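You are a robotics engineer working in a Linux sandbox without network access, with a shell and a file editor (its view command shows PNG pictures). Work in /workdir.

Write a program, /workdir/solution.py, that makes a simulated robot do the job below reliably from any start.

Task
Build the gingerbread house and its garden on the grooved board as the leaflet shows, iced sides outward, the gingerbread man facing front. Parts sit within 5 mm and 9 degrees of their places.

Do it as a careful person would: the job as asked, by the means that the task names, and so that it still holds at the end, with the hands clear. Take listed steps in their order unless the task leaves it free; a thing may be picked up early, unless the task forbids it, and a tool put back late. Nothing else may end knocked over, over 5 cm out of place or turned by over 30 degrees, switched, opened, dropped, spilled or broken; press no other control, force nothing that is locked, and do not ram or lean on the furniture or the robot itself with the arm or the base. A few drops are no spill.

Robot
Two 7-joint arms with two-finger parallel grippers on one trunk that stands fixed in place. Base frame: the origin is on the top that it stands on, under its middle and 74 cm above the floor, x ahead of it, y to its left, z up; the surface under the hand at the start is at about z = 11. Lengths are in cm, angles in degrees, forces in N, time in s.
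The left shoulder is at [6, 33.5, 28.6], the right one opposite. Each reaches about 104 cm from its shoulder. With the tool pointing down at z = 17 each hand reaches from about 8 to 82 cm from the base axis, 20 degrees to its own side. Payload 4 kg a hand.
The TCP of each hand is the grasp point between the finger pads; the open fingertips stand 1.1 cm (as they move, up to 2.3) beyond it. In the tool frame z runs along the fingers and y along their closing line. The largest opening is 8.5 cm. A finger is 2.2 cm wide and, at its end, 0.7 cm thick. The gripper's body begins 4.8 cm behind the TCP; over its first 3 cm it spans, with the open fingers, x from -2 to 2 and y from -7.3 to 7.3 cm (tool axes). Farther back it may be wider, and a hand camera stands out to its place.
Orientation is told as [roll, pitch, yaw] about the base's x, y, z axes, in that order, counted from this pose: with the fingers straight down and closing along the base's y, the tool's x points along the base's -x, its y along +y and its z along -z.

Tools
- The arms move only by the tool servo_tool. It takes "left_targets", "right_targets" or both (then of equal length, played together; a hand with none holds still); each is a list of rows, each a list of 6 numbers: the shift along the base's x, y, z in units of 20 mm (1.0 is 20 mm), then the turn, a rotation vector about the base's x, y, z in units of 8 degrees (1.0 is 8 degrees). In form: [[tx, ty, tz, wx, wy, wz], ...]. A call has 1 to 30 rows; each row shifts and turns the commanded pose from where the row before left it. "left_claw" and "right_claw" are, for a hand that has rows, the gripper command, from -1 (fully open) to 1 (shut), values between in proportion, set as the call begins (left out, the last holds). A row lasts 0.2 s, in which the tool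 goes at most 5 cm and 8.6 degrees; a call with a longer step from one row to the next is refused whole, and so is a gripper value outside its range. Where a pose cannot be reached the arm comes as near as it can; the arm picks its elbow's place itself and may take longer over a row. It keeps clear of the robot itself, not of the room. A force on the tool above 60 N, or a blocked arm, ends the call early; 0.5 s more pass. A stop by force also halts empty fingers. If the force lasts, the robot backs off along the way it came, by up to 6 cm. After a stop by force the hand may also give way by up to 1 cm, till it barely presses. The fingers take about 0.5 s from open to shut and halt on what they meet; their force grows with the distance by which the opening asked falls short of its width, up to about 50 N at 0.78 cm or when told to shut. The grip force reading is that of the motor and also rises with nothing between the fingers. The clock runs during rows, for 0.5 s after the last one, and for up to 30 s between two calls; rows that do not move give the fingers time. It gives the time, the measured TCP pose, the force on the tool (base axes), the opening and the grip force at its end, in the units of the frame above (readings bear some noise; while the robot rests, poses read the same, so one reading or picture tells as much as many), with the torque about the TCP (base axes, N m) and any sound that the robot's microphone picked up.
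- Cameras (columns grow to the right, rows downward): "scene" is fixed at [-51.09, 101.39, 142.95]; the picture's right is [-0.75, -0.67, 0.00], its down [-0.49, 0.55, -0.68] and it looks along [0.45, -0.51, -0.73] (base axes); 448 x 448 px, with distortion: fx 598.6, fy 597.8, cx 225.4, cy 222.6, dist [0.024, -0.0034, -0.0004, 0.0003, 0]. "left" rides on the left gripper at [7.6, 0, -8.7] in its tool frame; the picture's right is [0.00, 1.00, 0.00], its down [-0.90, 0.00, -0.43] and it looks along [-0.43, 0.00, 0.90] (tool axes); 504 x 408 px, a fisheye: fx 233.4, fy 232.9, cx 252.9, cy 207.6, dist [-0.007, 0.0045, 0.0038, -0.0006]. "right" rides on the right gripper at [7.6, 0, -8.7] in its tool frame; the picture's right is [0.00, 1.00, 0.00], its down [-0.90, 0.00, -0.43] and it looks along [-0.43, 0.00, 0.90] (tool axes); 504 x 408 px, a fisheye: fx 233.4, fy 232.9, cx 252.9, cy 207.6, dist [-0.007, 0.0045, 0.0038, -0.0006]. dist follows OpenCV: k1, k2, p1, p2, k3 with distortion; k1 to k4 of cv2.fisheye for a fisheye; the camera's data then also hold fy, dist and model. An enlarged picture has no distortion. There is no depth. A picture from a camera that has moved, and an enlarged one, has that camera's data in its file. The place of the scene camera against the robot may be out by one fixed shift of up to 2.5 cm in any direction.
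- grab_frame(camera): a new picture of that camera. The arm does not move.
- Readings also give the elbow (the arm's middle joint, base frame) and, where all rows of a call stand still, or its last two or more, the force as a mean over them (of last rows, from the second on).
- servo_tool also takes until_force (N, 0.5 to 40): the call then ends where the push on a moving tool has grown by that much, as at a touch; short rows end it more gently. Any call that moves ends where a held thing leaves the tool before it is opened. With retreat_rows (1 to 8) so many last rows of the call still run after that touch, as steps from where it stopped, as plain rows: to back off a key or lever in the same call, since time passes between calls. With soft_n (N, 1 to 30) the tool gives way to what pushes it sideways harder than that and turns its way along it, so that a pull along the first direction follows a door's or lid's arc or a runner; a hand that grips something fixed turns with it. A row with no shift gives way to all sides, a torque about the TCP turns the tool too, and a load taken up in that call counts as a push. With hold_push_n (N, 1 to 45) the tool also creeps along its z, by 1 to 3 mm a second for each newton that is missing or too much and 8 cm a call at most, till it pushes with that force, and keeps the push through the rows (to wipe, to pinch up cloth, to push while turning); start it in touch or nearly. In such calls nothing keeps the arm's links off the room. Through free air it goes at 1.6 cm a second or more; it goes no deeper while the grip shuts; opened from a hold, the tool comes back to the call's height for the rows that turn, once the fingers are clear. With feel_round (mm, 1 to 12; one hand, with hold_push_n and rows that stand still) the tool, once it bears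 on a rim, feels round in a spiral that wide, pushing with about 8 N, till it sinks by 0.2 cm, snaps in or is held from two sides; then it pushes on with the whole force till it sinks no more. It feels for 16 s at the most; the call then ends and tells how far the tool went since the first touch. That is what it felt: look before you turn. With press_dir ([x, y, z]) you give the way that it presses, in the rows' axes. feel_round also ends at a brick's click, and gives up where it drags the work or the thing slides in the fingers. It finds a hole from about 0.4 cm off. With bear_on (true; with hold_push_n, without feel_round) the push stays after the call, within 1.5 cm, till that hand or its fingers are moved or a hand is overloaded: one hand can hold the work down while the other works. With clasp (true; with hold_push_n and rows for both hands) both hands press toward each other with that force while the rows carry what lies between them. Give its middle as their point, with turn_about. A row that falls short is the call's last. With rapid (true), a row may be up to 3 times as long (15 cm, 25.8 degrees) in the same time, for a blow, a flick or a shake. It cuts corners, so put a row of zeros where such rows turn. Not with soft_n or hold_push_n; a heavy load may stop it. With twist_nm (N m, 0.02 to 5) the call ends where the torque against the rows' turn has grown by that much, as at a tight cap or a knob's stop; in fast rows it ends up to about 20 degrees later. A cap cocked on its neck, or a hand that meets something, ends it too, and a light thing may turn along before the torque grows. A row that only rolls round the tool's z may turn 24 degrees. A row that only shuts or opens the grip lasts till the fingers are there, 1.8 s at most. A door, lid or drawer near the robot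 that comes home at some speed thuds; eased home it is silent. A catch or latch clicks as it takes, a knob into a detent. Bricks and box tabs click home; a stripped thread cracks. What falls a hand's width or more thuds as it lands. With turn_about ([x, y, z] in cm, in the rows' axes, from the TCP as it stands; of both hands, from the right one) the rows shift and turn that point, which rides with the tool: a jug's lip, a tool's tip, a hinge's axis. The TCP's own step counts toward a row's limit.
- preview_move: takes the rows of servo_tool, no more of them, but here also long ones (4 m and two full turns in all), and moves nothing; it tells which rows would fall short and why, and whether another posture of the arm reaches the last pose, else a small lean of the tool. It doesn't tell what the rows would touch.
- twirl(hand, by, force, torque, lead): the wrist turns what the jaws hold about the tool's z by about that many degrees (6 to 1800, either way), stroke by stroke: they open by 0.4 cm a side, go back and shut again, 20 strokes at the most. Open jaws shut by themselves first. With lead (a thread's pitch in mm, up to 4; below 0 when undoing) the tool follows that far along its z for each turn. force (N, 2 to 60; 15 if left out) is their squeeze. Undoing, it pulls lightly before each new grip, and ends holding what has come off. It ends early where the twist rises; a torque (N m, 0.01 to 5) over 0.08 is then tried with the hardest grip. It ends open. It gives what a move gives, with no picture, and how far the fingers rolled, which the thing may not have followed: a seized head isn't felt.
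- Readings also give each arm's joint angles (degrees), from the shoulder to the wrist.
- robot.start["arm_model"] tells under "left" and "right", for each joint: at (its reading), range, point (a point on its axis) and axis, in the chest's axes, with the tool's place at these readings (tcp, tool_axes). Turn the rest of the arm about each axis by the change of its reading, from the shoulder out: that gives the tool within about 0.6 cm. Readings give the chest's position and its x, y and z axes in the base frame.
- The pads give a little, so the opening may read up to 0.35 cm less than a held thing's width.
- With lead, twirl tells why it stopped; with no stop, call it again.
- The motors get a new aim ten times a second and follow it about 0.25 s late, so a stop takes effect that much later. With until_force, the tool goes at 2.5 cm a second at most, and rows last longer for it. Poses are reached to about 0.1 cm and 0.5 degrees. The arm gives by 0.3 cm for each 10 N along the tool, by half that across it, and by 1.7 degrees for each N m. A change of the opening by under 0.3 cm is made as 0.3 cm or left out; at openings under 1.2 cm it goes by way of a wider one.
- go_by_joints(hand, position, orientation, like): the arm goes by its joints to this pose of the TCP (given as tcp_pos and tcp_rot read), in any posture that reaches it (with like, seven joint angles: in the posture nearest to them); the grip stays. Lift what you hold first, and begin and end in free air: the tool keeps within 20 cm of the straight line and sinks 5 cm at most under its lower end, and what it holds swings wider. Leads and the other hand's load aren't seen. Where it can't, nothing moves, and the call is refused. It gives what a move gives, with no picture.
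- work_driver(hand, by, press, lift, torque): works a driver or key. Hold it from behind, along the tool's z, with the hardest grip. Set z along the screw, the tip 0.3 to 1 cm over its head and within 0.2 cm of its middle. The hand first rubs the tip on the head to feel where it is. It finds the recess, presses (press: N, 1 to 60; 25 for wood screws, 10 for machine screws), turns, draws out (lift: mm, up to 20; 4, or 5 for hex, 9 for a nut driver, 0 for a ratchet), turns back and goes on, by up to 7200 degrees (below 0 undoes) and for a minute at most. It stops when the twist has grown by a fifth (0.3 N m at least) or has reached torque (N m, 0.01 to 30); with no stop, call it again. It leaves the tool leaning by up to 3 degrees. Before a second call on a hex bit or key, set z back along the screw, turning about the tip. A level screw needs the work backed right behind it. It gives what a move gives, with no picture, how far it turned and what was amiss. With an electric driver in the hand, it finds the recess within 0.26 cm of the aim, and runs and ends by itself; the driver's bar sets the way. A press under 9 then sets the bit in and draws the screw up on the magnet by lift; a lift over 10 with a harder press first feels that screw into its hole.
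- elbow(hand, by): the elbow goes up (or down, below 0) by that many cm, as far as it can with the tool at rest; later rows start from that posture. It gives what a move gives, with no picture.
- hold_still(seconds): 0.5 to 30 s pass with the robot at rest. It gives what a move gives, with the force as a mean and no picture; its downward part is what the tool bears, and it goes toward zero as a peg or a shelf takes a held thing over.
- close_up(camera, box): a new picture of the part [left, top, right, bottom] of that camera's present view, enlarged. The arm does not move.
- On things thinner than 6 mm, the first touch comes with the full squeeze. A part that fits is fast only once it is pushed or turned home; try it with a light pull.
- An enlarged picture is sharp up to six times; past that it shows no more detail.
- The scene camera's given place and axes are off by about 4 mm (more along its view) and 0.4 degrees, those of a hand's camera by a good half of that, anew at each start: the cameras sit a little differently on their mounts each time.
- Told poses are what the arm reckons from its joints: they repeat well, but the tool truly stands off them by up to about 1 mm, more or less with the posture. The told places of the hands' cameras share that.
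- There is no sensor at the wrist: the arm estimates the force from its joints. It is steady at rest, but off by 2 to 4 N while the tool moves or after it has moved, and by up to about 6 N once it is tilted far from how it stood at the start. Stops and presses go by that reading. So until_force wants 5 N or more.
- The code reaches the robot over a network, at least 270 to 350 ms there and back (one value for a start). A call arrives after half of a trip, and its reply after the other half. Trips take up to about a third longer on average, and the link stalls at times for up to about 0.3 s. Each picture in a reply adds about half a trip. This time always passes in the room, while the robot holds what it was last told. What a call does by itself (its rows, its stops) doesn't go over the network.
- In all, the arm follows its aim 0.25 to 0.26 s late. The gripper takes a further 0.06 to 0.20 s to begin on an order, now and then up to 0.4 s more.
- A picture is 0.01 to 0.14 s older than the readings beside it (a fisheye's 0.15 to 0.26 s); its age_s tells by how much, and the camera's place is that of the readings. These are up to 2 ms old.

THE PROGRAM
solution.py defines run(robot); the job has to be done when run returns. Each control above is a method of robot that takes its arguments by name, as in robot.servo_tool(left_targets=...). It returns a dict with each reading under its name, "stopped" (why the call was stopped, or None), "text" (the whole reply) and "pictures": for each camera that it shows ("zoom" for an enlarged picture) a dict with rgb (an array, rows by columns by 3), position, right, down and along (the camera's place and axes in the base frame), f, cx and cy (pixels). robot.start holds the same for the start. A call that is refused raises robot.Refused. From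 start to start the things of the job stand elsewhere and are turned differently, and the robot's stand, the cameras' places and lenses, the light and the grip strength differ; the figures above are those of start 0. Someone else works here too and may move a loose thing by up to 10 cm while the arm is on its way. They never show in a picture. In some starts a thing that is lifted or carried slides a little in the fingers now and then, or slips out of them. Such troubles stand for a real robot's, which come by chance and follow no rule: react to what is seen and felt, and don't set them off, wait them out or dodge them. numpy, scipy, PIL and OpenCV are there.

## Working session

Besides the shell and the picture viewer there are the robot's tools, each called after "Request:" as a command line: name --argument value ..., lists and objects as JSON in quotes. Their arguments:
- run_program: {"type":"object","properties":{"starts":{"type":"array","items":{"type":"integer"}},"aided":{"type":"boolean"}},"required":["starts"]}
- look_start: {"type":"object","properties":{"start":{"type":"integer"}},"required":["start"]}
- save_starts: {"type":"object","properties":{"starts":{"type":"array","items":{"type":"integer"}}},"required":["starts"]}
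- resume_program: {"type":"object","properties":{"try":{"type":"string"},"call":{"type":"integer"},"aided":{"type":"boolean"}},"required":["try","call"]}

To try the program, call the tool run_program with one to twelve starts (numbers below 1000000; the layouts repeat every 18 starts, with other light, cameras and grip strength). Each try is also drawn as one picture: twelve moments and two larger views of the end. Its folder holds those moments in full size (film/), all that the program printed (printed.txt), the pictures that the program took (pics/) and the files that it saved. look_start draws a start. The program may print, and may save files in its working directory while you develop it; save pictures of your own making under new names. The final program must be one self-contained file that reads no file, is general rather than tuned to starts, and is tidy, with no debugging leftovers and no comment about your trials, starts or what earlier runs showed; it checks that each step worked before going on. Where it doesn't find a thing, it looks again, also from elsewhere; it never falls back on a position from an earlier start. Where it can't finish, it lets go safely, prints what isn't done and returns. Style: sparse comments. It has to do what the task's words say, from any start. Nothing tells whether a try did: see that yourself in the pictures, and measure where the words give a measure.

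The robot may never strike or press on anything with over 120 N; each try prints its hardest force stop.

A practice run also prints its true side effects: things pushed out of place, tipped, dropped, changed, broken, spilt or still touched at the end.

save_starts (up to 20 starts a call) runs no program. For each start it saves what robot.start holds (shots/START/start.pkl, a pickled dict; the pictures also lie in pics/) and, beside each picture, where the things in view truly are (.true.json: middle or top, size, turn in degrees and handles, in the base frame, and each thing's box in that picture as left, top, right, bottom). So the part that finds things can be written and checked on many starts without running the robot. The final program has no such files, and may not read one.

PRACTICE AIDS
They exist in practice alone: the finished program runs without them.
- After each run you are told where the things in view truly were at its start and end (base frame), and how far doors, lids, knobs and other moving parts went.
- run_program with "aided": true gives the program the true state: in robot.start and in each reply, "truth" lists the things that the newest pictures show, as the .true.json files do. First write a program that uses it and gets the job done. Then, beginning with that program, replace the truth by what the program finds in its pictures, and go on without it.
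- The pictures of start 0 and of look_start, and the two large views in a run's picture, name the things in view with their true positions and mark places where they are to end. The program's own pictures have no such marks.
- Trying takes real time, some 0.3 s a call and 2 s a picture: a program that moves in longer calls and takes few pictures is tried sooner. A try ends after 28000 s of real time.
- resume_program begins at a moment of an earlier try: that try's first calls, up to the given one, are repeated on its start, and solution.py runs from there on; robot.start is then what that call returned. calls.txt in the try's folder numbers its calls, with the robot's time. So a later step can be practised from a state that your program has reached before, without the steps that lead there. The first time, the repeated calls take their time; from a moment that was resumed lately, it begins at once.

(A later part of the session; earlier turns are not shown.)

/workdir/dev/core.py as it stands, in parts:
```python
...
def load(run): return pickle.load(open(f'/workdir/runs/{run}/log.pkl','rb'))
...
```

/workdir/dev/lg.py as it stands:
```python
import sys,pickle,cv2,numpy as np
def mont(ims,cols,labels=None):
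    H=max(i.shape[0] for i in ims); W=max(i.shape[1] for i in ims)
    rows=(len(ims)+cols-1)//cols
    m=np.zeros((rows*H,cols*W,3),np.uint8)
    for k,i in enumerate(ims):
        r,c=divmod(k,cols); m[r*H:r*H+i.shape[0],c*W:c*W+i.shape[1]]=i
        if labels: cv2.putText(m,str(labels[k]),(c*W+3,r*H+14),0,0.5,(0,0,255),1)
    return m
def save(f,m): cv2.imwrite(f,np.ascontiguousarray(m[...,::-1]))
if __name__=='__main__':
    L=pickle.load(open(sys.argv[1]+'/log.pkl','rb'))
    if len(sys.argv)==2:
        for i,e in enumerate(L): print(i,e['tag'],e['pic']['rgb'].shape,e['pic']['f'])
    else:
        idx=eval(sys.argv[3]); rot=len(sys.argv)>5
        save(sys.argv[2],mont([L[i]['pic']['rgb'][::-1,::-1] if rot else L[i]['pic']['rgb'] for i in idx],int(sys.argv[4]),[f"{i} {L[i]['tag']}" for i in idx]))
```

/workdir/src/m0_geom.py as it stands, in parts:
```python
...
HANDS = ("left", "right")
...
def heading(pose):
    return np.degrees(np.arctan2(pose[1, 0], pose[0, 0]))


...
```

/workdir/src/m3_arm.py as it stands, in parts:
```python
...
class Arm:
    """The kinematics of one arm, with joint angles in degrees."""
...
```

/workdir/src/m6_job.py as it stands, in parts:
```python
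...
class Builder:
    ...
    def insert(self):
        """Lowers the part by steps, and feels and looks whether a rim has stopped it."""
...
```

```bash
cd /workdir; ls runs | tail -30; cat dev/f.sh; cat dev/u6.py; cat dev/u7.py; cat dev/core.py; cat dev/replay.py
```

```text
013_start10
013_start11
013_start16
013_start2
013_start3
013_start5
013_start8
014_start0
014_start1
014_start11
014_start12
014_start16
014_start17
014_start2
014_start3
014_start8
014_start9
015_start1
015_start12
015_start16
015_start2
015_start3
015_start9
016_start1
016_start12
016_start16
016_start2
016_start3
016_start5
016_start9
f () 
{ 
    sed -E 's/ sd\([^)]*\)//; s/-0\.00/0.00/g; s/([ (-])0\.([0-9])/\1.\2/g; s/ j\(.*//' | cut -d' ' -f1,3- | cut -c1-130
}
from core import *
S=pickle.load(open('dev/scenes.pkl','rb'))
def make(st):
    start=pickle.load(open(f'shots/{st}/start.pkl','rb')); arms={h:Arm(h,start) for h in HANDS}
    sc=Scene(arms); d=S[st]; sc.board,sc.leaflet,sc.racks=d['board'],d['leaflet'],d['racks']; sc.parts=[Part(k,p,h or 'table') for k,p,h in d['parts']]
    return arms,sc,Planner(arms,sc)
def home(arms,pl): return {h:arms[h].toward(arms[h].posture(pl.rests(h)[0]),pl.rests(h)[0]) for h in HANDS}
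def idx(pl,h,t): return [np.allclose(t,r) for r in pl.rests(h)].index(True)
if __name__=='__main__':
  for st in (eval(sys.argv[1]) if len(sys.argv)>1 else range(18)):
    arms,sc,pl=make(st); q=home(arms,pl); out=[]; T=time.time(); rows=0
    for kind,places in PLACES.items():
        for _ in places:
            t=time.time(); r=pl.plan(kind,q); mark=''
            if r is None: q=home(arms,pl); r=pl.plan(kind,q); mark='J'
            if r is None: out.append(f'{kind}:FAIL'); continue
            p,(there,back,rest)=r; h=p.hand; o=OTHER[h]; g=p.grasp; held=inverse(g.pose); rm=min(pl.pick_room(p),pl.put_room(p))
            route,rest2=pl.bringing(p,back.trail[-1],held); keys=pl.way_down(p,held)
            q[h]=arms[h].follow(route.trail[-1],paced([*keys[1:],backed(keys[-1])]))[-1]; rows+=len(there.poses+back.poses+route.poses)
            for goal in (rest,pl.rest_beside(h,back.trail[-1:]),rest2):
                r=pl.route(o,q[o],[],[goal],hand_with(8.5))
                if r is None: mark+='?'
                else: q[o]=r.trail[-1]
            p.part.pose,p.part.place,p.part.home=p.target,p.place,'board'
            lean=np.degrees(np.arccos(-g.pose[2,2])); i,j=idx(pl,o,rest),idx(pl,o,rest2)
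            out.append(f"{kind[:2]}{h[0].upper()}{mark}"+(f"{lean:.0f}" if lean>1 else '')+('e' if g.width==7.2 else '')+(f'r{i}{j}' if i or j else '')+(f'm{rm:.2f}' if rm<.3 else '')+(f"[{time.time()-t:.0f}s]" if time.time()-t>3.5 else '')+(f"x{(g.pose@shift(z=1))[0,3]:.1f}" if abs((g.pose@shift(z=1))[0,3])>.3 and g.width==THICK else '')+('' if pl.in_sight(p) else 'B'))
    print(st,' '.join(out),rows,f'{time.time()-T:.0f}s',flush=True)
# why does planning fail: u7.py start kind side(l/r/any: which waiting part) 
from u6 import *
def stage(st,kind):
    arms,sc,pl=make(st)
    for k,places in PLACES.items():
        if k==kind: return arms,sc,pl
        for place in places:
            t=sc.board@place.poses[0]; p=min(sc.waiting(k),key=lambda p:np.linalg.norm(p.pose[:3,3]-t[:3,3])); p.pose,p.place,p.home=t,place,'board'
def name(s):
    for n,v in list(globals().items()):
        if v is s and n.isupper(): return n
    return next((k for k,v in SHAPES.items() if v is s),'?')
def worst(keys,bodies,solids): return min((room(keys,bodies,[s],-9),name(s[0])) for s in solids)
def gname(g):
    p=g.pose@shift(z=1); return f"x{p[0,3]:.1f},{p[2,3]:.1f} y{heading(g.pose@DOWN):.0f} l{np.degrees(np.arctan2(-g.pose[2,0],-g.pose[2,2])):.0f}"
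if __name__=='__main__':
    st,kind,which=int(sys.argv[1]),sys.argv[2],int(sys.argv[3]); lim=float(sys.argv[4]) if len(sys.argv)>4 else 0; N=int(sys.argv[5]) if len(sys.argv)>5 else 14
    arms,sc,pl=stage(st,kind); q=home(arms,pl); part=sc.waiting(kind)[which]
    opts=sorted(pl.options(kind),key=lambda o:o[0]); print(kind,part.pose[:2,3],'board',sc.board[:2,3])
    for hand in HANDS:
        rows=[]
        for g in sorted(grasps(kind),key=lambda g:g.cost):
            tool=part.pose@g.pose
            if pl.strain(hand,tool)==np.inf: continue
            pr=min(worst([tool,backed(tool)],hand_with(g.wide),sc.solids(part)),worst([tool,raised(tool)],hand_with(g.width),sc.solids(part)))
            if pr[0]<lim: continue
            ps=[p for _,p in opts if p.part is part and p.grasp is g and p.hand==hand]
            pu=[pl.put_room(p) for p in ps]; ok=''
            if pr[0]>.12:
                f=pl.fetching(Plan(hand,part,g,None,None),q[hand])
                ok='fX' if not f else ' '.join((('L' if carry(inverse(sc.board),p.target[:3,3])[0]<0 else 'R')+('ok' if pl.bringing(p,f[1].trail[-1],inverse(g.pose)) else 'bX')) for p,u in list(zip(ps,pu))[:4] if u>.12)
            rows.append(f"[{gname(g)} {pr[0]:.1f}{pr[1][:3] if pr[0]<.5 else ''} p{max(pu,default=-9):.1f} {ok}]")
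            if len(rows)>=N: break
        print(' ',hand,' '.join(rows))
import glob,pickle,sys,time
for f in sorted(glob.glob('/workdir/src/m*.py')): exec(compile(open(f).read(),f,'exec'))
np.set_printoptions(precision=3,suppress=True,linewidth=170)
sys.path.insert(0,'/workdir/dev')
from lg import mont,save
def load(run): return pickle.load(open(f'/workdir/runs/{run}/log.pkl','rb'))
def overlay(view,items,z=2,crop=None):
    im=cv2.resize(np.clip(view.rgb*255,0,255).astype(np.uint8),None,fx=z,fy=z,interpolation=cv2.INTER_CUBIC)
    hid=cv2.resize(view.hidden,None,fx=z,fy=z,interpolation=cv2.INTER_NEAREST)>0
    im[hid]=(im[hid]*0.7+np.array([50,0,70])).astype(np.uint8)
    for shape,pose in items:
        P,px,n=visible_outline(view,shape,pose)
        if not len(P): continue
        o,c=edge_offsets(view.layer(shape.colour),px,n,3)
        for p,oo,cc in zip(px,o,c):
            cv2.circle(im,tuple(np.round(((p+.5)*z-.5)*8).astype(int)),8 if z>1 else 4,(0,0,255) if abs(oo)<1.5 and cc>.07 else (255,0,255),-1,shift=3)
    return im
import core
from core import *
import json,os
exec(compile(open('/workdir/dev/wrap.py').read(),'wrap','exec'),core.__dict__)
def rundir(run): return glob.glob(f'/workdir/runs/{run}' if '_' in run and run[0].isdigit() and 'start' in run else f'/workdir/runs/{run}*')[0]
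class Stop(Exception): pass
class Replay:
    replay=True
    class Refused(Exception): pass
    def __init__(s,run,until=10**9):
        s.dir=rundir(run); d=pickle.load(open(s.dir+'/log.pkl','rb')); s.log,s.snaps,s.start=d['log'],d['snaps'],d['start']; s.i=0; s.until=until
        files=sorted(f for f in os.listdir(s.dir+'/pics') if f.endswith('png') and not f.startswith('000')); files.sort(key=lambda f:int(f.split('_')[0]))
        s.files={}; k=0
        for i,(n,_,r) in enumerate(s.log):
            if n in('grab_frame','close_up') and 'refused' not in r: s.files[i]=files[k]; k+=1
        for c,p in s.start['pictures'].items(): p['rgb']=cv2.imread(f'{s.dir}/pics/000_{c}.png')[...,::-1]
    def reply(s,i):
        r=dict(s.log[i][2])
        if i in s.files: r['pictures']={c:dict(p,rgb=cv2.imread(f'{s.dir}/pics/{s.files[i]}')[...,::-1]) for c,p in r['pictures'].items()}
        return r
    def __getattr__(s,name):
        def call(**k):
            if s.i>=min(len(s.log),s.until): raise core._Done()
            if s.log[s.i][0]!=name: print('diverged at',s.i,name,s.log[s.i][0]); raise core._Done()
            s.i+=1; r=s.reply(s.i-1)
            if 'refused' in r: raise s.Refused(r['refused'])
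            return r
        return call
def play(run,hook=None,until=10**9):
    core._log.clear(); core._notes.clear(); core._tried.clear(); core.HOOK=hook; core.INJECT=[49.18, 51.7, 53.72, 53.67] if run.startswith('014') else []; core.run(Replay(run,until)); return list(core._notes)
if __name__=='__main__':
    # replay.py run tags calls_from calls_to
    run,tags=sys.argv[1],sys.argv[2].split(','); lo,hi=int(sys.argv[3]),int(sys.argv[4]); ims=[]; names=[]
    def hook(tag,*a):
        if tag in tags and len(core._log)>=lo:
            if tag=='register': items=[(a[1],BOARD,a[2].pose)]
            else: items=[(v,a[0].part.shape,a[2].pose) for v in a[1]]
            for v,sh,pose in items:
                im=overlay(v,[(sh,pose)],2); px=v.project(carry(pose,sh.corners))*2; c=(px.min(0)+px.max(0))/2; h=min(np.ptp(px,axis=0).max()/2+25,400)
                im=cv2.getRectSubPix(im,(int(2*h),int(2*h)),tuple(map(float,c))); ims.append(cv2.resize(im,(480,480),interpolation=cv2.INTER_AREA)); names.append(f'{len(core._log)} {tag}')
    n=play(run,hook,hi)
    if len(sys.argv)>5: print('\n'.join(x for x in n if int(x.split()[0])>=lo))
    if ims: save('dev/a.png',mont(ims,4,names))
```

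View /workdir/start0/pics/000_scene.png

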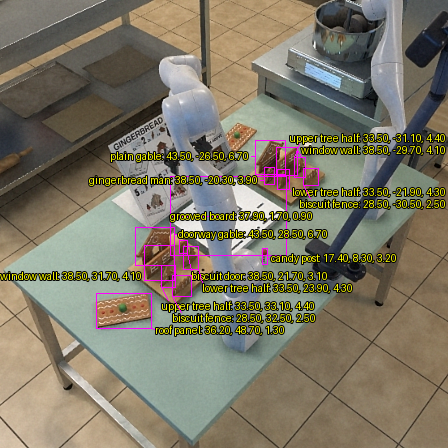

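```bash
cd /workdir; source dev/f.sh; cat runs/014_start0/notes.txt | grep -v register | f | head -230
```

```text
11 plan == plain gable right g(.0 -.0 11.7) z(.00 .00 -1.00) at (44 -26) to (-.0 10.1)
13 again (-.03 .01 .00)(.0 .0 -.1) T plain gab(.09 -.07 .03) y-0 t0
15 sighted 164/178
15 near (.00 .06 .00)(-.1 -.0 -.0) T plain gab(.10 -.14 .03) y-0 t0
17 grip .68 3.6N F(-.8 -1.1 -.1) 
22 inspect 233/258 (.12 .09 -.05)(.1 .1 -.0) T plain gab(-.04 -.06 -.03) y-0 t0 g0.68/3.7
25 hover 215/231 (-.11 .01 .04)(-.0 .1 .1) T plain gab(-.07 -.05 .00) y-0 t0 g0.68/3.5 L217
26 steer (.00 -.04 .03)(-.1 -.1 .0) F(.6 .0 -.6) 
27 steer (.00 -.02 -.03)(-.1 -.1 .0) F(.3 -.3 .5) 
29 probe 121/144 (-.01 -.01 .05)(-.0 -.0 .1) T plain gab(-.05 -.07 .08) y-0 t0 g0.68/3.2 RISE .05 dF 1.1
30 steer (.01 -.02 -.08)(-.1 -.1 .0) F(.0 -.2 -.7) 
34 released 202/230 (-.05 -.04 -.12)(.0 -.1 .4) T plain gab(-.09 -.02 .14) y-1 t0 g1.57/0.0
34 plan == wall right g(.0 -.0 7.4) z(.00 .00 -1.00) at (39 -30) to (5.2 4.5)
36 again (-.01 .01 .00)(.0 .0 .1) T window wa(.10 -.08 -.01) y-0 t0
38 sighted 86/110
38 near (-.11 .07 .00)(-.1 -.0 -.1) T window wa(.21 -.16 -.01) y-0 t0
40 grip .68 3.9N F(-2.4 -1.2 .3) 
44 inspect 132/201 (.21 .07 -.07)(.0 .5 .0) T window wa(-.03 -.05 .02) y-0 t1 g0.68/3.3
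47 hover 119/146 (-.04 .01 .21)(.0 -.1 .0) T window wa(-.01 -.12 -.15) y-0 t0 g0.68/3.5 L118
48 steer (-.01 .02 .00)(.1 .2 .1) F(-1.7 -2.1 -1.9) 
49 steer (-.04 .02 .00)(.1 .2 .1) F(-1.1 -.4 -.4) 
51 probe 60/61 (-.03 .05 -.02)(-.0 .1 .0) T window wa(-.02 -.14 .12) y-0 t0 g0.68/3.0 RISE -.01 dF 1.5
52 steer (-.04 .04 .04)(.1 .2 .1) F(-1.4 -.4 -.1) 
56 released 124/126 (.07 .13 -.07)(.6 .0 .2) T window wa(.01 -.13 .06) y-0 t0 g1.57/0.0
56 plan == wall left g(-1.3 .0 8.0) z(.26 .00 -.97) at (38 32) to (-5.2 4.5)
58 again (.18 .08 .00)(.0 .0 .0) T window wa(-.32 -.06 -.01) y-0 t0
60 sighted 37/97
60 near (.00 .00 .00)(.0 .0 .0) T window wa(-.32 -.06 -.01) y-0 t0
62 grip .68 3.3N F(1.4 -.6 .6) 
67 inspect 147/188 (-.35 .07 .02)(-.1 -.1 -.1) T window wa(-.03 -.05 -.04) y0 t15 g0.68/3.1
70 hover 90/120 (-.08 .02 .20)(-.0 .1 .0) T window wa(-.02 -.10 -.07) y-0 t0 g0.68/3.3 L89
71 steer (-.02 -.03 -.02)(-.0 .0 -.0) F(.7 .4 .7) 
72 steer (.01 -.04 -.01)(-.0 -.1 -.0) F(2.3 .6 .5) 
74 probe 53/60 (.03 -.01 -.07)(-.0 -.1 .0) T window wa(-.10 -.13 .13) y-0 t0 g0.68/3.4 RISE -.05 dF -.2
75 steer (.02 .01 .03)(-.0 -.0 -.0) F(1.3 .9 .6) 
79 released 139/139 (.00 .05 -.10)(-.3 .0 -.0) T window wa(-.06 -.12 .09) y-0 t0 g1.57/0.0
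79 plan == doorway gable left g(.0 -.0 11.7) z(.00 .00 -1.00) at (44 28) to (-.0 -1.1)
81 again (-.23 -.20 .00)(.0 .0 .1) T doorway g(-.09 .13 .02) y-0 t0
83 sighted 180/191
83 near (.03 .04 .00)(.2 .0 -.2) T doorway g(-.12 .11 .03) y-0 t0
85 grip .68 3.4N F(.0 .1 .9) 
89 inspect 224/254 (-.07 -.11 .07)(.1 -.0 -.0) T doorway g(-.13 -.08 -.02) y-0 t1 g0.68/3.6
92 hover 118/154 (.02 .10 .08)(.3 -.0 -.1) T doorway g(-.11 -.08 -.01) y-0 t0 g0.68/3.2 L113
93 steer (.00 .05 .00)(-.2 .1 .2) F(.5 -.1 .4) 
95 hover 122/153 (-.02 -.04 -.06)(.0 .0 -.1) T doorway g(-.11 -.10 -.05) y-0 t0 g0.68/3.2 L128
96 steer (-.10 -.05 -.02)(-.1 .2 .1) F(.2 -.4 1.4) 
97 steer (.00 -.01 .01)(-.1 .1 .1) F(.4 .9 .6) 
99 probe 101/112 (-.04 .00 .03)(-.0 .5 .0) T doorway g(-.13 -.10 .02) y-0 t0 g0.68/2.8 RISE .11 dF -.8
100 steer (-.04 .00 -.04)(-.1 .2 .1) F(1.0 -.5 1.8) 
104 released 162/175 (.19 .07 .01)(.7 .2 .1) T doorway g(-.26 .00 .02) y-0 t0 g1.57/0.0
104 plan == door left g(.5 -.0 5.6) z(-.14 .00 -.99) at (38 22) to (-2.2 -3.4)
106 again (-.12 .00 .00)(.0 .0 -.2) T biscuit d(.01 .10 .05) y-0 t0
108 sighted 20/40
108 near (.03 .01 .00)(-.0 .0 -.0) T biscuit d(-.02 .09 .05) y-0 t0
110 grip .68 4.1N F(1.2 .5 1.7) 
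114 inspect 45/56 (.12 -.09 .13)(-.0 .1 -.0) T biscuit d(-.13 -.11 -.05) y-0 t8 g0.68/3.7
118 hover 31/35 (-.15 -.08 .07)(-.0 .0 -.0) T biscuit d(-.04 -.03 -.09) y-0 t1 g0.68/3.7 L31
119 steer (.03 -.05 .01)(.3 -.0 -.1) F(1.6 -.4 .3) 
120 steer (-.04 -.05 .07)(.3 -.0 .0) F(1.8 1.3 1.0) 
122 probe 15/22 (.06 .00 .00)(.0 -.0 -.0) T biscuit d(-.04 -.06 -.10) y-0 t0 g0.68/3.8 RISE .00 dF .7
123 steer (-.03 .00 -.01)(.2 -.0 .0) F(.5 1.2 .5) 
127 released 38/41 (.00 .00 -.17)(.3 .1 -1.9) T biscuit d(-.01 -.08 .22) y2 t0 g1.57/0.0
127 plan == roof right g(.0 .0 3.3) z(.00 .00 -1.00) at (63 -32) to (3.5 4.5)
130 again (-.15 -.04 .00)(.0 .0 .0) T roof pane(-.07 .03 .15) y-0 t0
132 near (.00 -.04 .00)(.0 .0 .0) T roof pane(-.11 .02 .15) y-0 t0
134 grip 2.12 4.6N F(-1.4 -.5 -.4) 
139 inspect 209/275 (.13 .00 .04)(-.2 .7 -.2) g2.12/4.2
142 hover 201/256 (-.04 -.10 -.06)(.3 -.7 -.1) T roof pane(.00 .08 .17) y-0 t39 g2.12/4.6 L206
143 steer (.06 .00 .04)(.3 -.3 -.1) F(-1.4 .6 .9) 
144 steer (.04 -.01 .01)(-.2 .1 .0) F(.5 -.2 .2) 
148 released 223/224 (-.05 .06 -.01)(.1 -.2 .2) T roof pane(.08 -.03 .07) y-0 t40 g2.95/0.0
148 plan == roof left g(-.0 -.4 3.4) z(.00 .21 -.98) at (36 49) to (-3.5 4.5)
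150 again (-.16 .00 .00)(.0 .0 -.3) T roof pane(-.16 -.07 .15) y180 t0
152 near (-.06 .01 .00)(.0 .0 -.0) T roof pane(-.21 -.11 .15) y180 t0
154 grip 2.12 5.8N F(1.4 2.3 1.0) stopped in row 2 (left hand): the held thing left the tool; the commanded pose is now the measur
155 grip 2.09 5.6N F(1.4 2.4 1.1) 
160 inspect 191/288 (-.05 -.09 -.07)(.5 3.9 .5) T roof pane(-.05 -.07 .27) y-180 t12 g2.09/3.8
163 hover 180/242 (.02 -.01 .08)(-.4 -3.1 -.0) T roof pane(-.06 -.04 .21) y179 t36 g2.09/4.7 L181
164 steer (.01 .00 -.01)(-.2 -.4 .0) F(1.3 -1.3 -.8) 
165 steer (.00 .00 .01)(-.2 -.4 .0) F(2.0 -.3 .0) 
169 released 97/116 (.18 -.06 -.09)(-.1 .2 .2) T roof pane(-.03 -.07 .28) y180 t40 g3.04/0.2
169 plan == chimney right g(-.0 .0 5.1) z(.00 .00 -1.00) at (39 -43) to (.0 7.5)
171 again (-.12 -.03 .00)(.0 .0 5.3)
173 near (.05 -.01 .00)(.0 .0 -.6)
175 grip 2.75 1.0N F(1.8 -1.1 -.2) 
177 grip 2.75 4.0N F(1.7 -1.0 -.3) 
182 inspect 41/80 (-.06 .06 .09)(.4 -.3 .0) g2.75/2.9
185 hover 11/15 (-.01 .02 .00)(.1 .0 .1) g2.75/3.6 L13
186 steer (-.02 .03 .00)(-.4 .1 -.2) F(1.2 -.6 -.2) 
187 steer (.02 -.03 .02)(-.1 -.2 -.2) F(-.8 -.9 2.2) 
191 released 17/19 (.06 .03 .00)(.2 .3 2.5) g3.73/0.0
191 plan == lower tree right g(-.1 .0 7.6) z(.14 .00 -.99) at (34 -22) to (10.6 -4.8)
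193 again (.26 -.04 .00)(.0 .0 .3) T lower tre(-.17 -.03 .00) y-0 t0
195 sighted 25/70
195 near (.00 .00 .00)(.0 .0 .0) T lower tre(-.17 -.03 .00) y-0 t0
197 grip .68 3.8N F(-.8 -1.1 -.2) 
201 inspect 107/134 (-.25 -.09 .10)(-.0 -.3 .0) T lower tre(.04 -.08 -.08) y-0 t8 g0.68/3.6
204 hover 75/94 (.06 -.02 .02)(-.0 -.0 .0) T lower tre(.06 -.04 -.08) y-0 t1 g0.68/3.1 L81
205 steer (.00 -.06 -.05)(-.2 .0 -.1) F(.1 -2.2 -.4) 
206 steer (-.04 .01 .00)(-.2 .1 -.1) F(.2 -1.2 1.1) 
208 probe 61/64 (.01 -.03 -.01)(-.0 .4 -.0) T lower tre(-.20 -.04 .06) y-0 t1 g0.68/3.3 RISE .01 dF 1.5
209 steer (.06 .03 .00)(.2 -.2 -.0) F(.7 -1.9 -.6) 
213 released 125/150 (-.14 .03 .06)(-.1 .3 .0) T lower tre(.03 -.01 -.06) y-0 t0 g1.57/0.0
213 plan == lower tree left g(.1 -.0 7.6) z(-.14 .00 -.99) at (33 24) to (-10.6 -4.8)
215 again (.03 .05 .00)(.0 .0 .0) T lower tre(-.02 .05 .00) y-0 t0
217 sighted 78/79
217 near (-.01 -.15 .00)(.0 -.0 .0) T lower tre(-.01 .20 .00) y-0 t0
219 grip .68 4.1N F(3.5 .2 1.4) 
224 inspect 119/136 (.04 -.11 -.04)(-.0 .3 -.0) T lower tre(-.18 -.08 .04) y0 t8 g0.68/3.3
227 hover 74/102 (-.06 -.01 .05)(.0 -.0 -.0) T lower tre(-.10 -.02 .05) y0 t1 g0.68/3.6 L87
228 steer (-.06 .01 -.04)(.0 .2 -.2) F(1.0 .7 2.0) 
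229 steer (-.03 .02 -.09)(.0 .2 -.2) F(2.2 1.5 2.1) 
231 probe 67/78 (.00 -.01 .03)(-.0 .0 -.0) T lower tre(-.06 .00 .01) y0 t1 g0.68/4.0 RISE .03 dF .1
232 steer (-.04 .04 .02)(.1 .2 -.2) F(1.1 1.0 .8) 
236 released 160/172 (.02 .08 -.05)(.3 .3 -1.0) T lower tre(-.13 -.07 .05) y1 t0 g1.57/0.1
236 plan == upper tree right g(-.1 .0 9.1) z(.14 .00 -.99) at (34 -31) to (10.6 -4.8)
238 again (-.13 -.07 .00)(.0 .0 -.2) T upper tre(-.04 -.02 -.02) y-0 t0
240 sighted 52/70
240 near (-.03 -.10 .00)(.0 -.0 -.0) T upper tre(-.02 .08 -.02) y-0 t0
242 grip .68 3.2N F(-.5 -2.0 .0) 
247 inspect 130/174 (-.04 -.01 .03)(.0 -.1 .0) T upper tre(-.04 -.11 -.03) y0 t8 g0.68/3.1
250 hover 79/143 (.09 -.03 -.02)(.0 -.0 .0) T upper tre(-.03 -.13 -.02) y-0 t0 g0.68/3.0 L88
251 steer (-.02 .02 .03)(-.1 -.1 .2) F(.3 -1.5 1.4) 
252 steer (.04 -.02 .02)(-.1 -.1 .2) F(-.1 -1.7 .3) 
254 probe 39/59 (-.02 -.03 .09)(-.0 -.2 -.0) T upper tre(-.03 -.14 -.06) y-0 t0 g0.68/3.2 RISE .10 dF -1.1
255 steer (-.01 -.04 .00)(-.1 -.1 .2) F(-.5 -2.1 .5) 
257 probe 34/49 (-.02 -.01 .04)(-.0 -.2 .0) T upper tre(-.03 -.07 -.05) y-0 t0 g0.68/3.3 RISE .05 dF -.9
258 steer (.05 -.01 -.01)(-.1 -.1 .2) F(.3 -1.3 2.3) 
262 released 106/124 (.04 .00 -.07)(.9 -1.0 -.5) T upper tre(-.03 -.10 -.06) y0 t0 g1.57/0.0
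262 plan == upper tree left g(-.0 .0 9.1) z(.00 .00 -1.00) at (33 33) to (-10.6 -4.8)
264 again (.20 .11 .00)(.0 .0 .1) T upper tre(-.22 -.06 -.02) y-0 t0
266 sighted 52/117
266 near (-.03 .14 .00)(-.0 -.0 .0) T upper tre(-.19 -.20 -.02) y-0 t0
268 grip .68 3.2N F(.9 .8 2.1) 
273 inspect 165/178 (-.17 .08 .10)(-.0 -.2 -.0) T upper tre(-.11 -.06 -.13) y-0 t1 g0.68/3.3
276 hover 106/139 (.04 .06 -.04)(-.0 .1 -.0) T upper tre(-.19 -.06 -.05) y-0 t1 g0.68/2.7 L125
277 steer (.05 .06 .01)(.1 -.0 .0) F(.3 .3 1.5) 
278 steer (.00 .05 -.01)(.1 .1 .0) F(1.7 -1.2 .5) 
280 probe 49/55 (-.01 -.02 -.06)(-.0 -.3 .0) T upper tre(-.08 -.02 .03) y-0 t1 g0.68/3.3 RISE -.05 dF -1.0
281 steer (-.03 -.03 -.01)(.0 .1 .1) F(1.9 -.6 1.4) 
283 probe 46/53 (.02 -.02 -.04)(-.0 -.6 .0) T upper tre(-.13 .00 .00) y-0 t1 g0.68/3.6 RISE -.01 dF -.1
284 steer (.05 .03 .00)(.1 .0 .0) F(1.6 -1.1 2.1) 
288 released 109/129 (-.07 -.11 -.22)(-1.6 .5 -1.5) T upper tre(-.09 -.04 .10) y1 t0 g1.57/0.1
288 plan == man right g(-.0 -.0 7.8) z(.00 .00 -1.00) at (38 -20) to (4.2 -6.0)
291 again (-.03 .11 .00)(.0 .0 -.1) T gingerbre(.01 -.08 .00) y-0 t0
293 sighted 25/33
293 near (.05 -.03 .00)(-.0 .0 -.0) T gingerbre(-.04 -.05 .00) y-0 t0
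295 grip 2.00 5.0N F(-1.2 .0 1.3) 
301 inspect 55/75 (-.02 -.10 .19)(.3 .1 .0) T gingerbre(-.15 -.13 -.14) y-0 t0 g2.00/4.8
305 hover 48/75 (-.01 .05 .01)(-.1 -.0 -.2) T gingerbre(.05 .06 -.12) y0 t0 g2.00/4.8 L47
306 steer (-.08 -.03 -.15)(-.3 .1 .0) F(-1.2 -1.2 -1.9) 
307 steer (-.06 -.01 -.05)(-.3 .1 .0) F(-1.7 -3.0 -1.7) 
309 probe 30/43 (.00 -.09 .01)(-1.0 .0 -.0) T gingerbre(.00 -.02 -.14) y-0 t1 g2.00/5.4 RISE .02 dF .2
310 steer (-.05 -.02 .03)(-.3 .2 .2) F(-.9 -1.2 .4) 
314 released 54/63 (.07 -.09 -.05)(-.4 -.5 -1.5) T gingerbre(-.12 -.01 .05) y1 t0 g2.88/0.1
314 plan == fence left g(.4 -.0 4.4) z(-.37 .00 -.93) at (29 32) to (-8.5 -10.8)
317 again (-.13 -.11 .00)(.0 .0 -.2) T biscuit f(-.10 .04 .00) y0 t0
319 sighted 46/46
319 near (-.02 -.10 .00)(.0 -.0 .1) T biscuit f(-.08 .15 .00) y-0 t0
321 grip .72 3.7N F(3.3 -1.4 2.2) 
326 inspect 85/109 (-.16 -.08 .07)(.0 6.2 -.1) T biscuit f(-.14 -.02 -.12) y0 t16 g0.68/3.6
329 hover 48/51 (-.09 -.07 .07)(.0 -.0 -.0) T biscuit f(-.05 -.03 .01) y-0 t0 g0.68/4.2 L49
330 steer (-.03 .05 .04)(-.1 -.1 .2) F(1.2 .0 3.2) 
331 steer (-.11 .05 .10)(-.1 -.1 .2) F(.9 1.8 3.1) 
333 probe 28/28 (.25 .01 -.18)(-.0 -1.6 .0) T biscuit f(.08 .01 .27) y-0 t2 g0.68/3.6 RISE -.08 dF -.1
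334 steer (.08 .02 .04)(-.0 -.1 .1) F(.2 .1 2.2) 
338 released 64/66 (-.10 .01 -.17)(.4 .8 .3) T biscuit f(-.03 -.07 .17) y-0 t0 g1.57/0.0
338 plan == fence right g(1.1 .0 4.3) z(.37 .00 -.93) at (29 -31) to (8.5 -10.8)
340 again (-.06 -.06 .00)(.0 .0 .2) T biscuit f(.05 -.04 .00) y-0 t0
342 sighted 27/46
342 near (.03 -.12 .00)(.0 .0 -.0) T biscuit f(.02 .08 .00) y-0 t0
344 grip .72 3.9N F(2.1 -1.9 .1) 
349 inspect 107/122 (.09 -.06 -.06)(-.0 -4.7 .0) T biscuit f(.03 -.10 -.13) y-0 t18 g0.68/4.2
352 hover 61/69 (.17 -.04 .09)(-.0 .0 -.0) T biscuit f(-.04 -.01 -.12) y0 t1 g0.68/4.2 L65
353 steer (.00 .03 -.03)(-.1 .0 -.3) F(.1 -1.5 -.7) 
354 steer (.06 .00 -.03)(-.1 -.1 -.2) F(.6 -4.2 -.2) 
356 probe 24/25 (-.10 .00 .07)(-.0 .6 .0) T biscuit f(-.06 -.04 .22) y0 t3 g0.72/3.8 RISE .11 dF .5
357 steer (.07 -.01 .09)(-.1 -.2 .2) F(-.9 -3.9 2.9) 
361 released 67/70 (.04 -.03 -.09)(-.6 -.4 -.5) T biscuit f(-.13 .00 .09) y0 t0 g1.57/0.1
361 plan == post left g(.2 -.3 6.5) z(-.13 .22 -.97) at (17 8) to (-2.7 -10.8)
363 again (-.19 .03 .00)(.0 .0 -.0) T candy pos(-.05 .13 .05) y29 t0
365 near (-.05 -.03 .00)(.0 .0 -.0) T candy pos(-.08 .18 .05) y29 t0
367 grip 1.67 1.0N F(2.5 -1.0 .7) 
369 grip 1.67 3.0N F(2.7 -1.0 .3) 
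374 inspect 46/54 (-.03 -.09 .16)(-.8 -.2 .4) T candy pos(-.18 -.09 .00) y29 t16 g1.67/3.6
378 hover 16/29 (-.01 -.01 .00)(.0 -.0 .0) T candy pos(-.17 -.07 .02) y29 t2 g1.67/3.1 L14
379 steer (.08 -.02 .08)(-.0 -.1 -.1) F(1.0 -.8 1.1) 
380 steer (.04 .01 .01)(.1 -.0 -.1) F(.6 .0 1.3) 
382 probe 17/36 (.07 -.03 .05)(-.1 -.5 -.0) T candy pos(-.13 -.08 .06) y29 t1 g1.67/3.0 RISE .05 dF .2
383 steer (.05 -.01 .04)(-.0 -.0 -.1) F(1.9 -1.5 1.4) 
387 released 28/48 (.02 .02 -.01)(.2 .6 -.0) T candy pos(-.09 -.03 .06) y29 t0 g2.59/0.1
387 plan == post left g(.4 -.6 6.4) z(-.25 .43 -.87) at (15 23) to (2.7 -10.8)
389 again (.06 .13 .00)(.0 .0 -.0) T candy pos(-.10 .10 .05) y-112 t0
391 near (-.03 -.10 .00)(.0 .0 .0) T candy pos(-.20 .12 .05) y-112 t0
393 grip 1.67 1.9N F(2.4 .1 2.0) 
398 inspect 52/60 (-.03 -.09 .15)(-.2 -.1 1.1) T candy pos(-.23 -.07 -.07) y-119 t30 g1.67/1.3
402 hover 16/38 (-.02 .05 .03)(.0 -.0 .0) T candy pos(-.12 -.10 -.06) y-113 t1 g1.67/1.6 L20
403 steer (-.06 .00 -.06)(-.0 .1 -.2) F(3.0 -.6 1.8) 
404 steer (-.02 .02 -.02)(-.0 .1 -.2) F(2.0 .7 2.1) 
406 probe 16/38 (.06 -.12 .07)(-.5 -.4 .2) T candy pos(-.18 -.10 -.10) y-113 t1 g1.67/1.5 RISE .07 dF .3
407 steer (.07 .02 .02)(.0 .1 -.3) F(1.1 -.8 4.2) 
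411 released 24/57 (-.04 .07 -.12)(.4 .1 .0) T candy pos(-.04 -.10 .17) y-113 t0 g2.65/0.0
```

```bash
cd /workdir; cat > dev/y1.py <<'E'
from core import *
S=pickle.load(open('dev/scenes.pkl','rb'))
for st in range(18):
    d=S[st]; start=pickle.load(open(f'shots/{st}/start.pkl','rb')); arms={h:Arm(h,start) for h in HANDS}
    print(st,'B',d['board'][:2,3].round(0),round(heading(d['board'])),'R',[d['racks'][h][:2,3].round(0).tolist() for h in HANDS],' '.join(f"{k[0]}({p[0,3]:.0f},{p[1,3]:.0f})" for k,p,h in d['parts'] if not h), 'sh',arms['left'].shoulder.round(1))
E
python3 dev/y1.py; python3 dev/u6.py "[6,7,14,17,9]"
```

```text
0 B [38.  2.] -91 R [[43.0, 28.0], [44.0, -26.0]] r(36,49) r(63,-32) c(39,-43) p(17,8) p(15,23) sh [ 6.  33.6 28.6]
1 B [33. 22.] -91 R [[43.0, 48.0], [44.0, -7.0]] r(15,-22) r(15,65) c(13,-2) p(38,60) p(54,-4) sh [ 6.  33.6 28.6]
2 B [30.  9.] -88 R [[39.0, 38.0], [39.0, -16.0]] r(34,-37) r(18,59) c(60,-17) p(52,-11) p(16,29) sh [ 6.  33.6 28.6]
3 B [33.  9.] -88 R [[43.0, 38.0], [43.0, -16.0]] r(34,60) r(23,-38) c(60,-26) p(56,-17) p(46,28) sh [ 6.  33.5 28.6]
4 B [34. 13.] -89 R [[43.0, 38.0], [44.0, -17.0]] r(36,61) r(35,-39) c(50,-27) p(31,-6) p(15,46) sh [ 5.9 33.5 28.6]
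5 B [33. 12.] -85 R [[44.0, 38.0], [43.0, -16.0]] r(20,-38) r(39,61) c(50,-30) p(43,49) p(14,-14) sh [ 5.8 33.5 28.6]
6 B [25. -0.] -90 R [[34.0, 29.0], [33.0, -26.0]] r(26,-48) r(11,47) c(14,-41) p(37,24) p(55,-36) sh [ 6.2 33.5 28.6]
7 B [21. -6.] -89 R [[29.0, 24.0], [28.0, -31.0]] r(42,-48) r(33,43) c(5,-42) p(34,-25) p(3,7) sh [ 6.4 33.4 28.6]
8 B [34.  9.] -90 R [[44.0, 38.0], [44.0, -16.0]] r(29,-36) r(27,61) c(61,-15) p(22,-9) p(16,40) sh [ 5.9 33.5 28.6]
9 B [38. 11.] -94 R [[44.0, 38.0], [44.0, -16.0]] r(15,49) r(21,-35) c(57,-21) p(47,-7) p(53,41) sh [ 6.  33.5 28.6]
10 B [33.  1.] -95 R [[39.0, 28.0], [39.0, -26.0]] r(34,47) r(22,-48) c(34,-44) p(42,22) p(12,-13) sh [ 6.4 33.4 28.6]
11 B [37.  7.] -97 R [[43.0, 33.0], [44.0, -22.0]] r(21,53) r(22,-45) c(11,-21) p(43,-34) p(50,37) sh [ 5.9 33.5 28.6]
12 B [32.  2.] -85 R [[43.0, 28.0], [44.0, -26.0]] r(19,-27) r(26,51) c(52,-29) p(44,42) p(41,-40) sh [ 6.1 33.5 28.6]
13 B [29. -3.] -91 R [[39.0, 23.0], [39.0, -31.0]] r(47,-55) r(21,44) c(28,-52) p(45,9) p(21,-53) sh [ 6.3 33.4 28.6]
14 B [21. -5.] -88 R [[28.0, 23.0], [28.0, -31.0]] r(21,45) r(20,-54) c(43,-40) p(29,-42) p(21,13) sh [ 6.3 33.4 28.6]
15 B [33. 16.] -93 R [[38.0, 44.0], [39.0, -11.0]] r(42,-32) r(6,48) c(49,-20) p(19,60) p(9,19) sh [ 5.7 33.4 28.6]
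16 B [ 38. -10.] -91 R [[44.0, 18.0], [43.0, -36.0]] r(22,36) r(18,-56) c(56,-44) p(56,22) p(22,-25) sh [ 6.4 33.4 28.6]
17 B [32.  5.] -95 R [[38.0, 34.0], [39.0, -21.0]] r(43,-40) r(43,54) c(4,-17) p(51,36) p(16,-11) sh [ 6.1 33.5 28.6]
6 plR waR8 waL22 doL8r01 doL15x0.4 roR12 roL27 chR45r01 loL???15 loL???r42[8s] upL???8r40 upL???60r01m0.26[7s] maL???r41 feL???15r40 feRJ15r40[22s] poR poL 1137 52s
7 plRr01 waL15r40 waRr40x-1.8 doL15r01 doRr41x0.4 roRr04 roL12r05 chimney:FAIL loL15 loL8r44 upR8r40 upper tree:FAIL maLr41 feR22r21x2.6 fence:FAIL poR15 post:FAIL 910 16s
14 plRr01 waL15r40 waRr40x-1.8 doL15r01 doRr41x0.4 roR20 roL27 chRr01 loL15 loL8r52 upR8r40 upper tree:FAIL maLr41B fence:FAIL fence:FAIL poR15 poL 886 29s
17 plR waR8 waL15x-1.0 doLr01 doL8x0.4 roL roR chLr10 loR8 loL8 upR8 upL8 maR feL30r01 feR30r01x1.4 poL poR15r01 1131 11s
9 plR waR waL15x-1.0 doL doL8x0.4 roL27 roR27 chR loR loL8 upL8 upR maR feR15 feL22 poR poL15r01 1037 10s
```

```bash
cd /workdir; python3 - <<'E'
import sys; sys.path.insert(0,'dev')
from core import *
st=pickle.load(open('shots/7/start.pkl','rb'))
for h in HANDS:
    a=Arm(h,st); print(h,a.points[:2],a.axes[:2],a.limits.T,a.links)
ims=[]
for s in (7,14,6):
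    f=glob.glob(f'shots/{s}/pics/*scene.png')[0]; im=cv2.imread(f)[90:400,60:420]; ims.append(cv2.resize(im,None,fx=1.7,fy=1.7,interpolation=cv2.INTER_CUBIC))
cv2.imwrite('dev/a.png',np.hstack(ims))
E
```

```text
left [[ 5.99 33.   15.73]
 [ 6.4  33.35 28.56]] [[ 0.     0.    -1.   ]
 [ 0.767  0.642  0.   ]] [[-175. -126. -175.    2. -175. -117. -175.]
 [ 175.  126.  175.  145.  175.  117.  175.]] [42.082 31.444 30.95 ]
right [[  5.99 -33.    15.73]
 [  5.76 -33.48  28.56]] [[0.    0.    1.   ]
 [0.434 0.901 0.   ]] [[-175. -126. -175.    2. -175. -117. -175.]
 [ 175.  126.  175.  145.  175.  117.  175.]] [42.08  31.441 30.95 ]
```

View /workdir/dev/a.png

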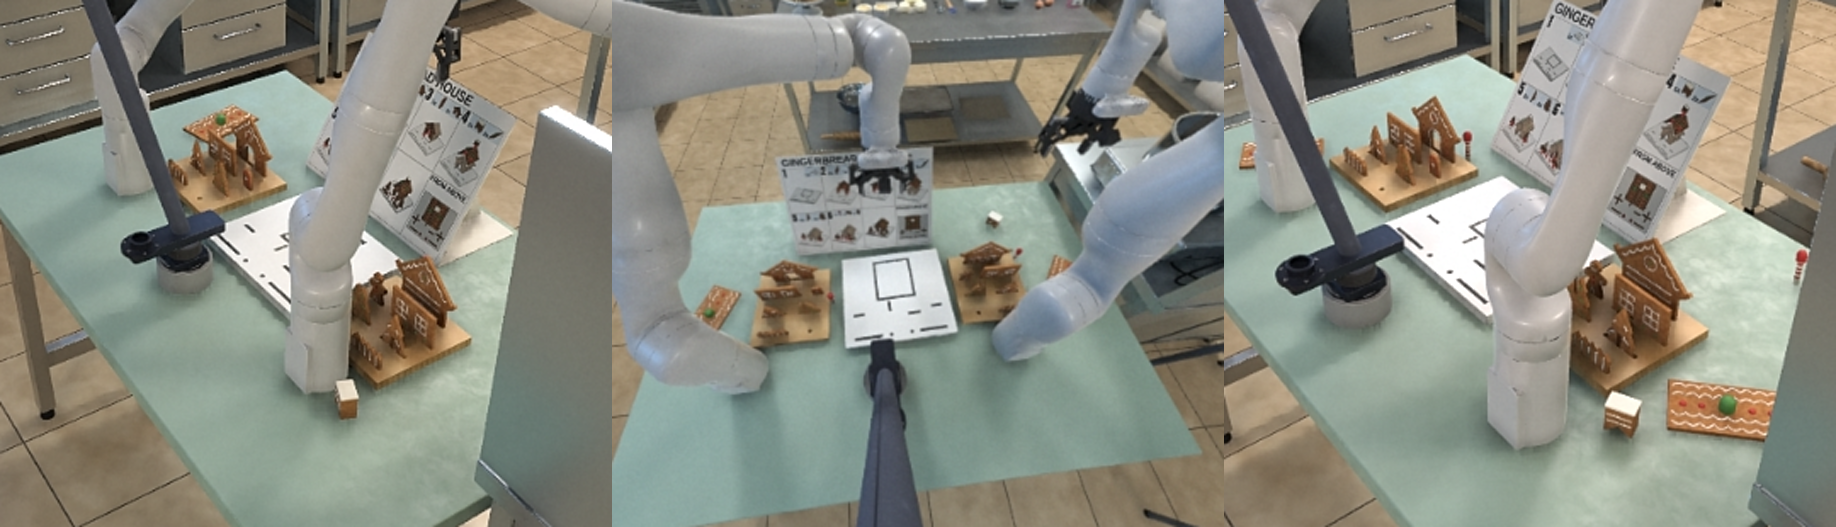

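```bash
cd /workdir; for a in "14 fence 0" "14 fence 1" "7 chimney 0" "7 post 1"; do python3 dev/u7.py $a -0.5 12; done; python3 dev/u7.py 14 "upper tree" 1 -0.5 12
```

```text
fence [13.428 27.37 ] board [21.161 -4.837]
  left [x-0.0,3.1 y180 l45 0.2RAC p-3.0 ] [x-0.0,3.5 y180 l45 0.6 p-3.0 ] [x1.4,3.4 y180 l45 0.5RAC p-2.5 ] [x-1.4,3.4 y180 l45 0.5RAC p-2.8 ] [x2.6,3.4 y180 l45 0.3upp p-1.9 ] [x-2.6,3.4 y180 l45 0.2COL p-3.2 ] [x-0.0,2.8 y-90 l45 0.4RAC p0.5 RbX]
  right [x-0.0,3.1 y180 l15 -0.3COL p0.4 ] [x-0.0,3.5 y180 l15 -0.3COL p0.6 ] [x-0.0,3.1 y180 l22 0.2RAC p-0.1 fX] [x1.4,3.4 y180 l8 -0.4COL p0.0 ] [x-0.0,3.5 y180 l22 0.5 p0.1 fX] [x1.4,3.4 y180 l15 0.4COL p0.2 fX] [x1.4,3.4 y180 l22 0.5 p0.2 fX] [x-1.4,3.4 y180 l22 -0.1COL p0.4 ] [x2.6,3.4 y180 l8 0.3COL p0.3 fX] [x2.6,3.4 y180 l15 0.6 p0.4 fX] [x2.6,3.4 y0 l-22 -0.5COL p-9.0 ] [x2.6,3.4 y180 l22 0.5 p0.4 fX]
fence [ 13.406 -35.454] board [21.161 -4.837]
  left 
  right [x1.4,3.4 y180 l45 0.4SUR p-2.0 fX] [x-0.0,2.8 y-90 l45 0.4RAC p0.5 RbX]
chimney [  4.652 -41.861] board [21.359 -6.049]
  left 
  right [x-0.0,4.0 y90 l45 0.0COL p1.4 ]
post [3.016 7.437] board [21.359 -6.049]
  left [x0.0,5.6 y-120 l0 -0.4MAS p1.0 ] [x-0.0,5.6 y-60 l0 -0.5MAS p1.0 ]
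  right [x0.0,5.6 y-120 l0 -0.4MAS p1.0 ] [x0.0,5.6 y-90 l0 -0.2MAS p1.0 ] [x-0.0,5.6 y-60 l0 -0.5MAS p1.0 ] [x0.1,5.6 y-120 l15 0.8 p1.0 Rok] [x0.0,5.6 y-90 l15 1.0 p1.0 Rok] [x-0.1,5.6 y-60 l15 0.4MAS p1.0 Rok] [x0.2,5.5 y30 l-30 -0.1MAS p-0.3 ] [x0.1,5.5 y60 l-30 0.7 p-0.3 fX] [x-0.1,5.5 y120 l-30 0.5MAS p-0.3 fX] [x-0.2,5.5 y150 l-30 -0.2MAS p-0.3 ] [x0.2,5.5 y-150 l30 -0.1MAS p-0.4 ] [x0.1,5.5 y-120 l30 0.2COL p-0.4 fX]
upper tree [ 18.406 -36.056] board [21.161 -4.837]
  left [x0.0,8.1 y0 l45 0.9 p0.1 fX] [x0.0,8.1 y180 l-45 0.9 p0.1 fX] [x0.0,8.1 y0 l60 0.1low p0.3 ]
  right [x-0.0,8.1 y180 l45 1.3 p0.1 fX] [x0.0,8.1 y0 l60 0.1low p0.3 ]
```

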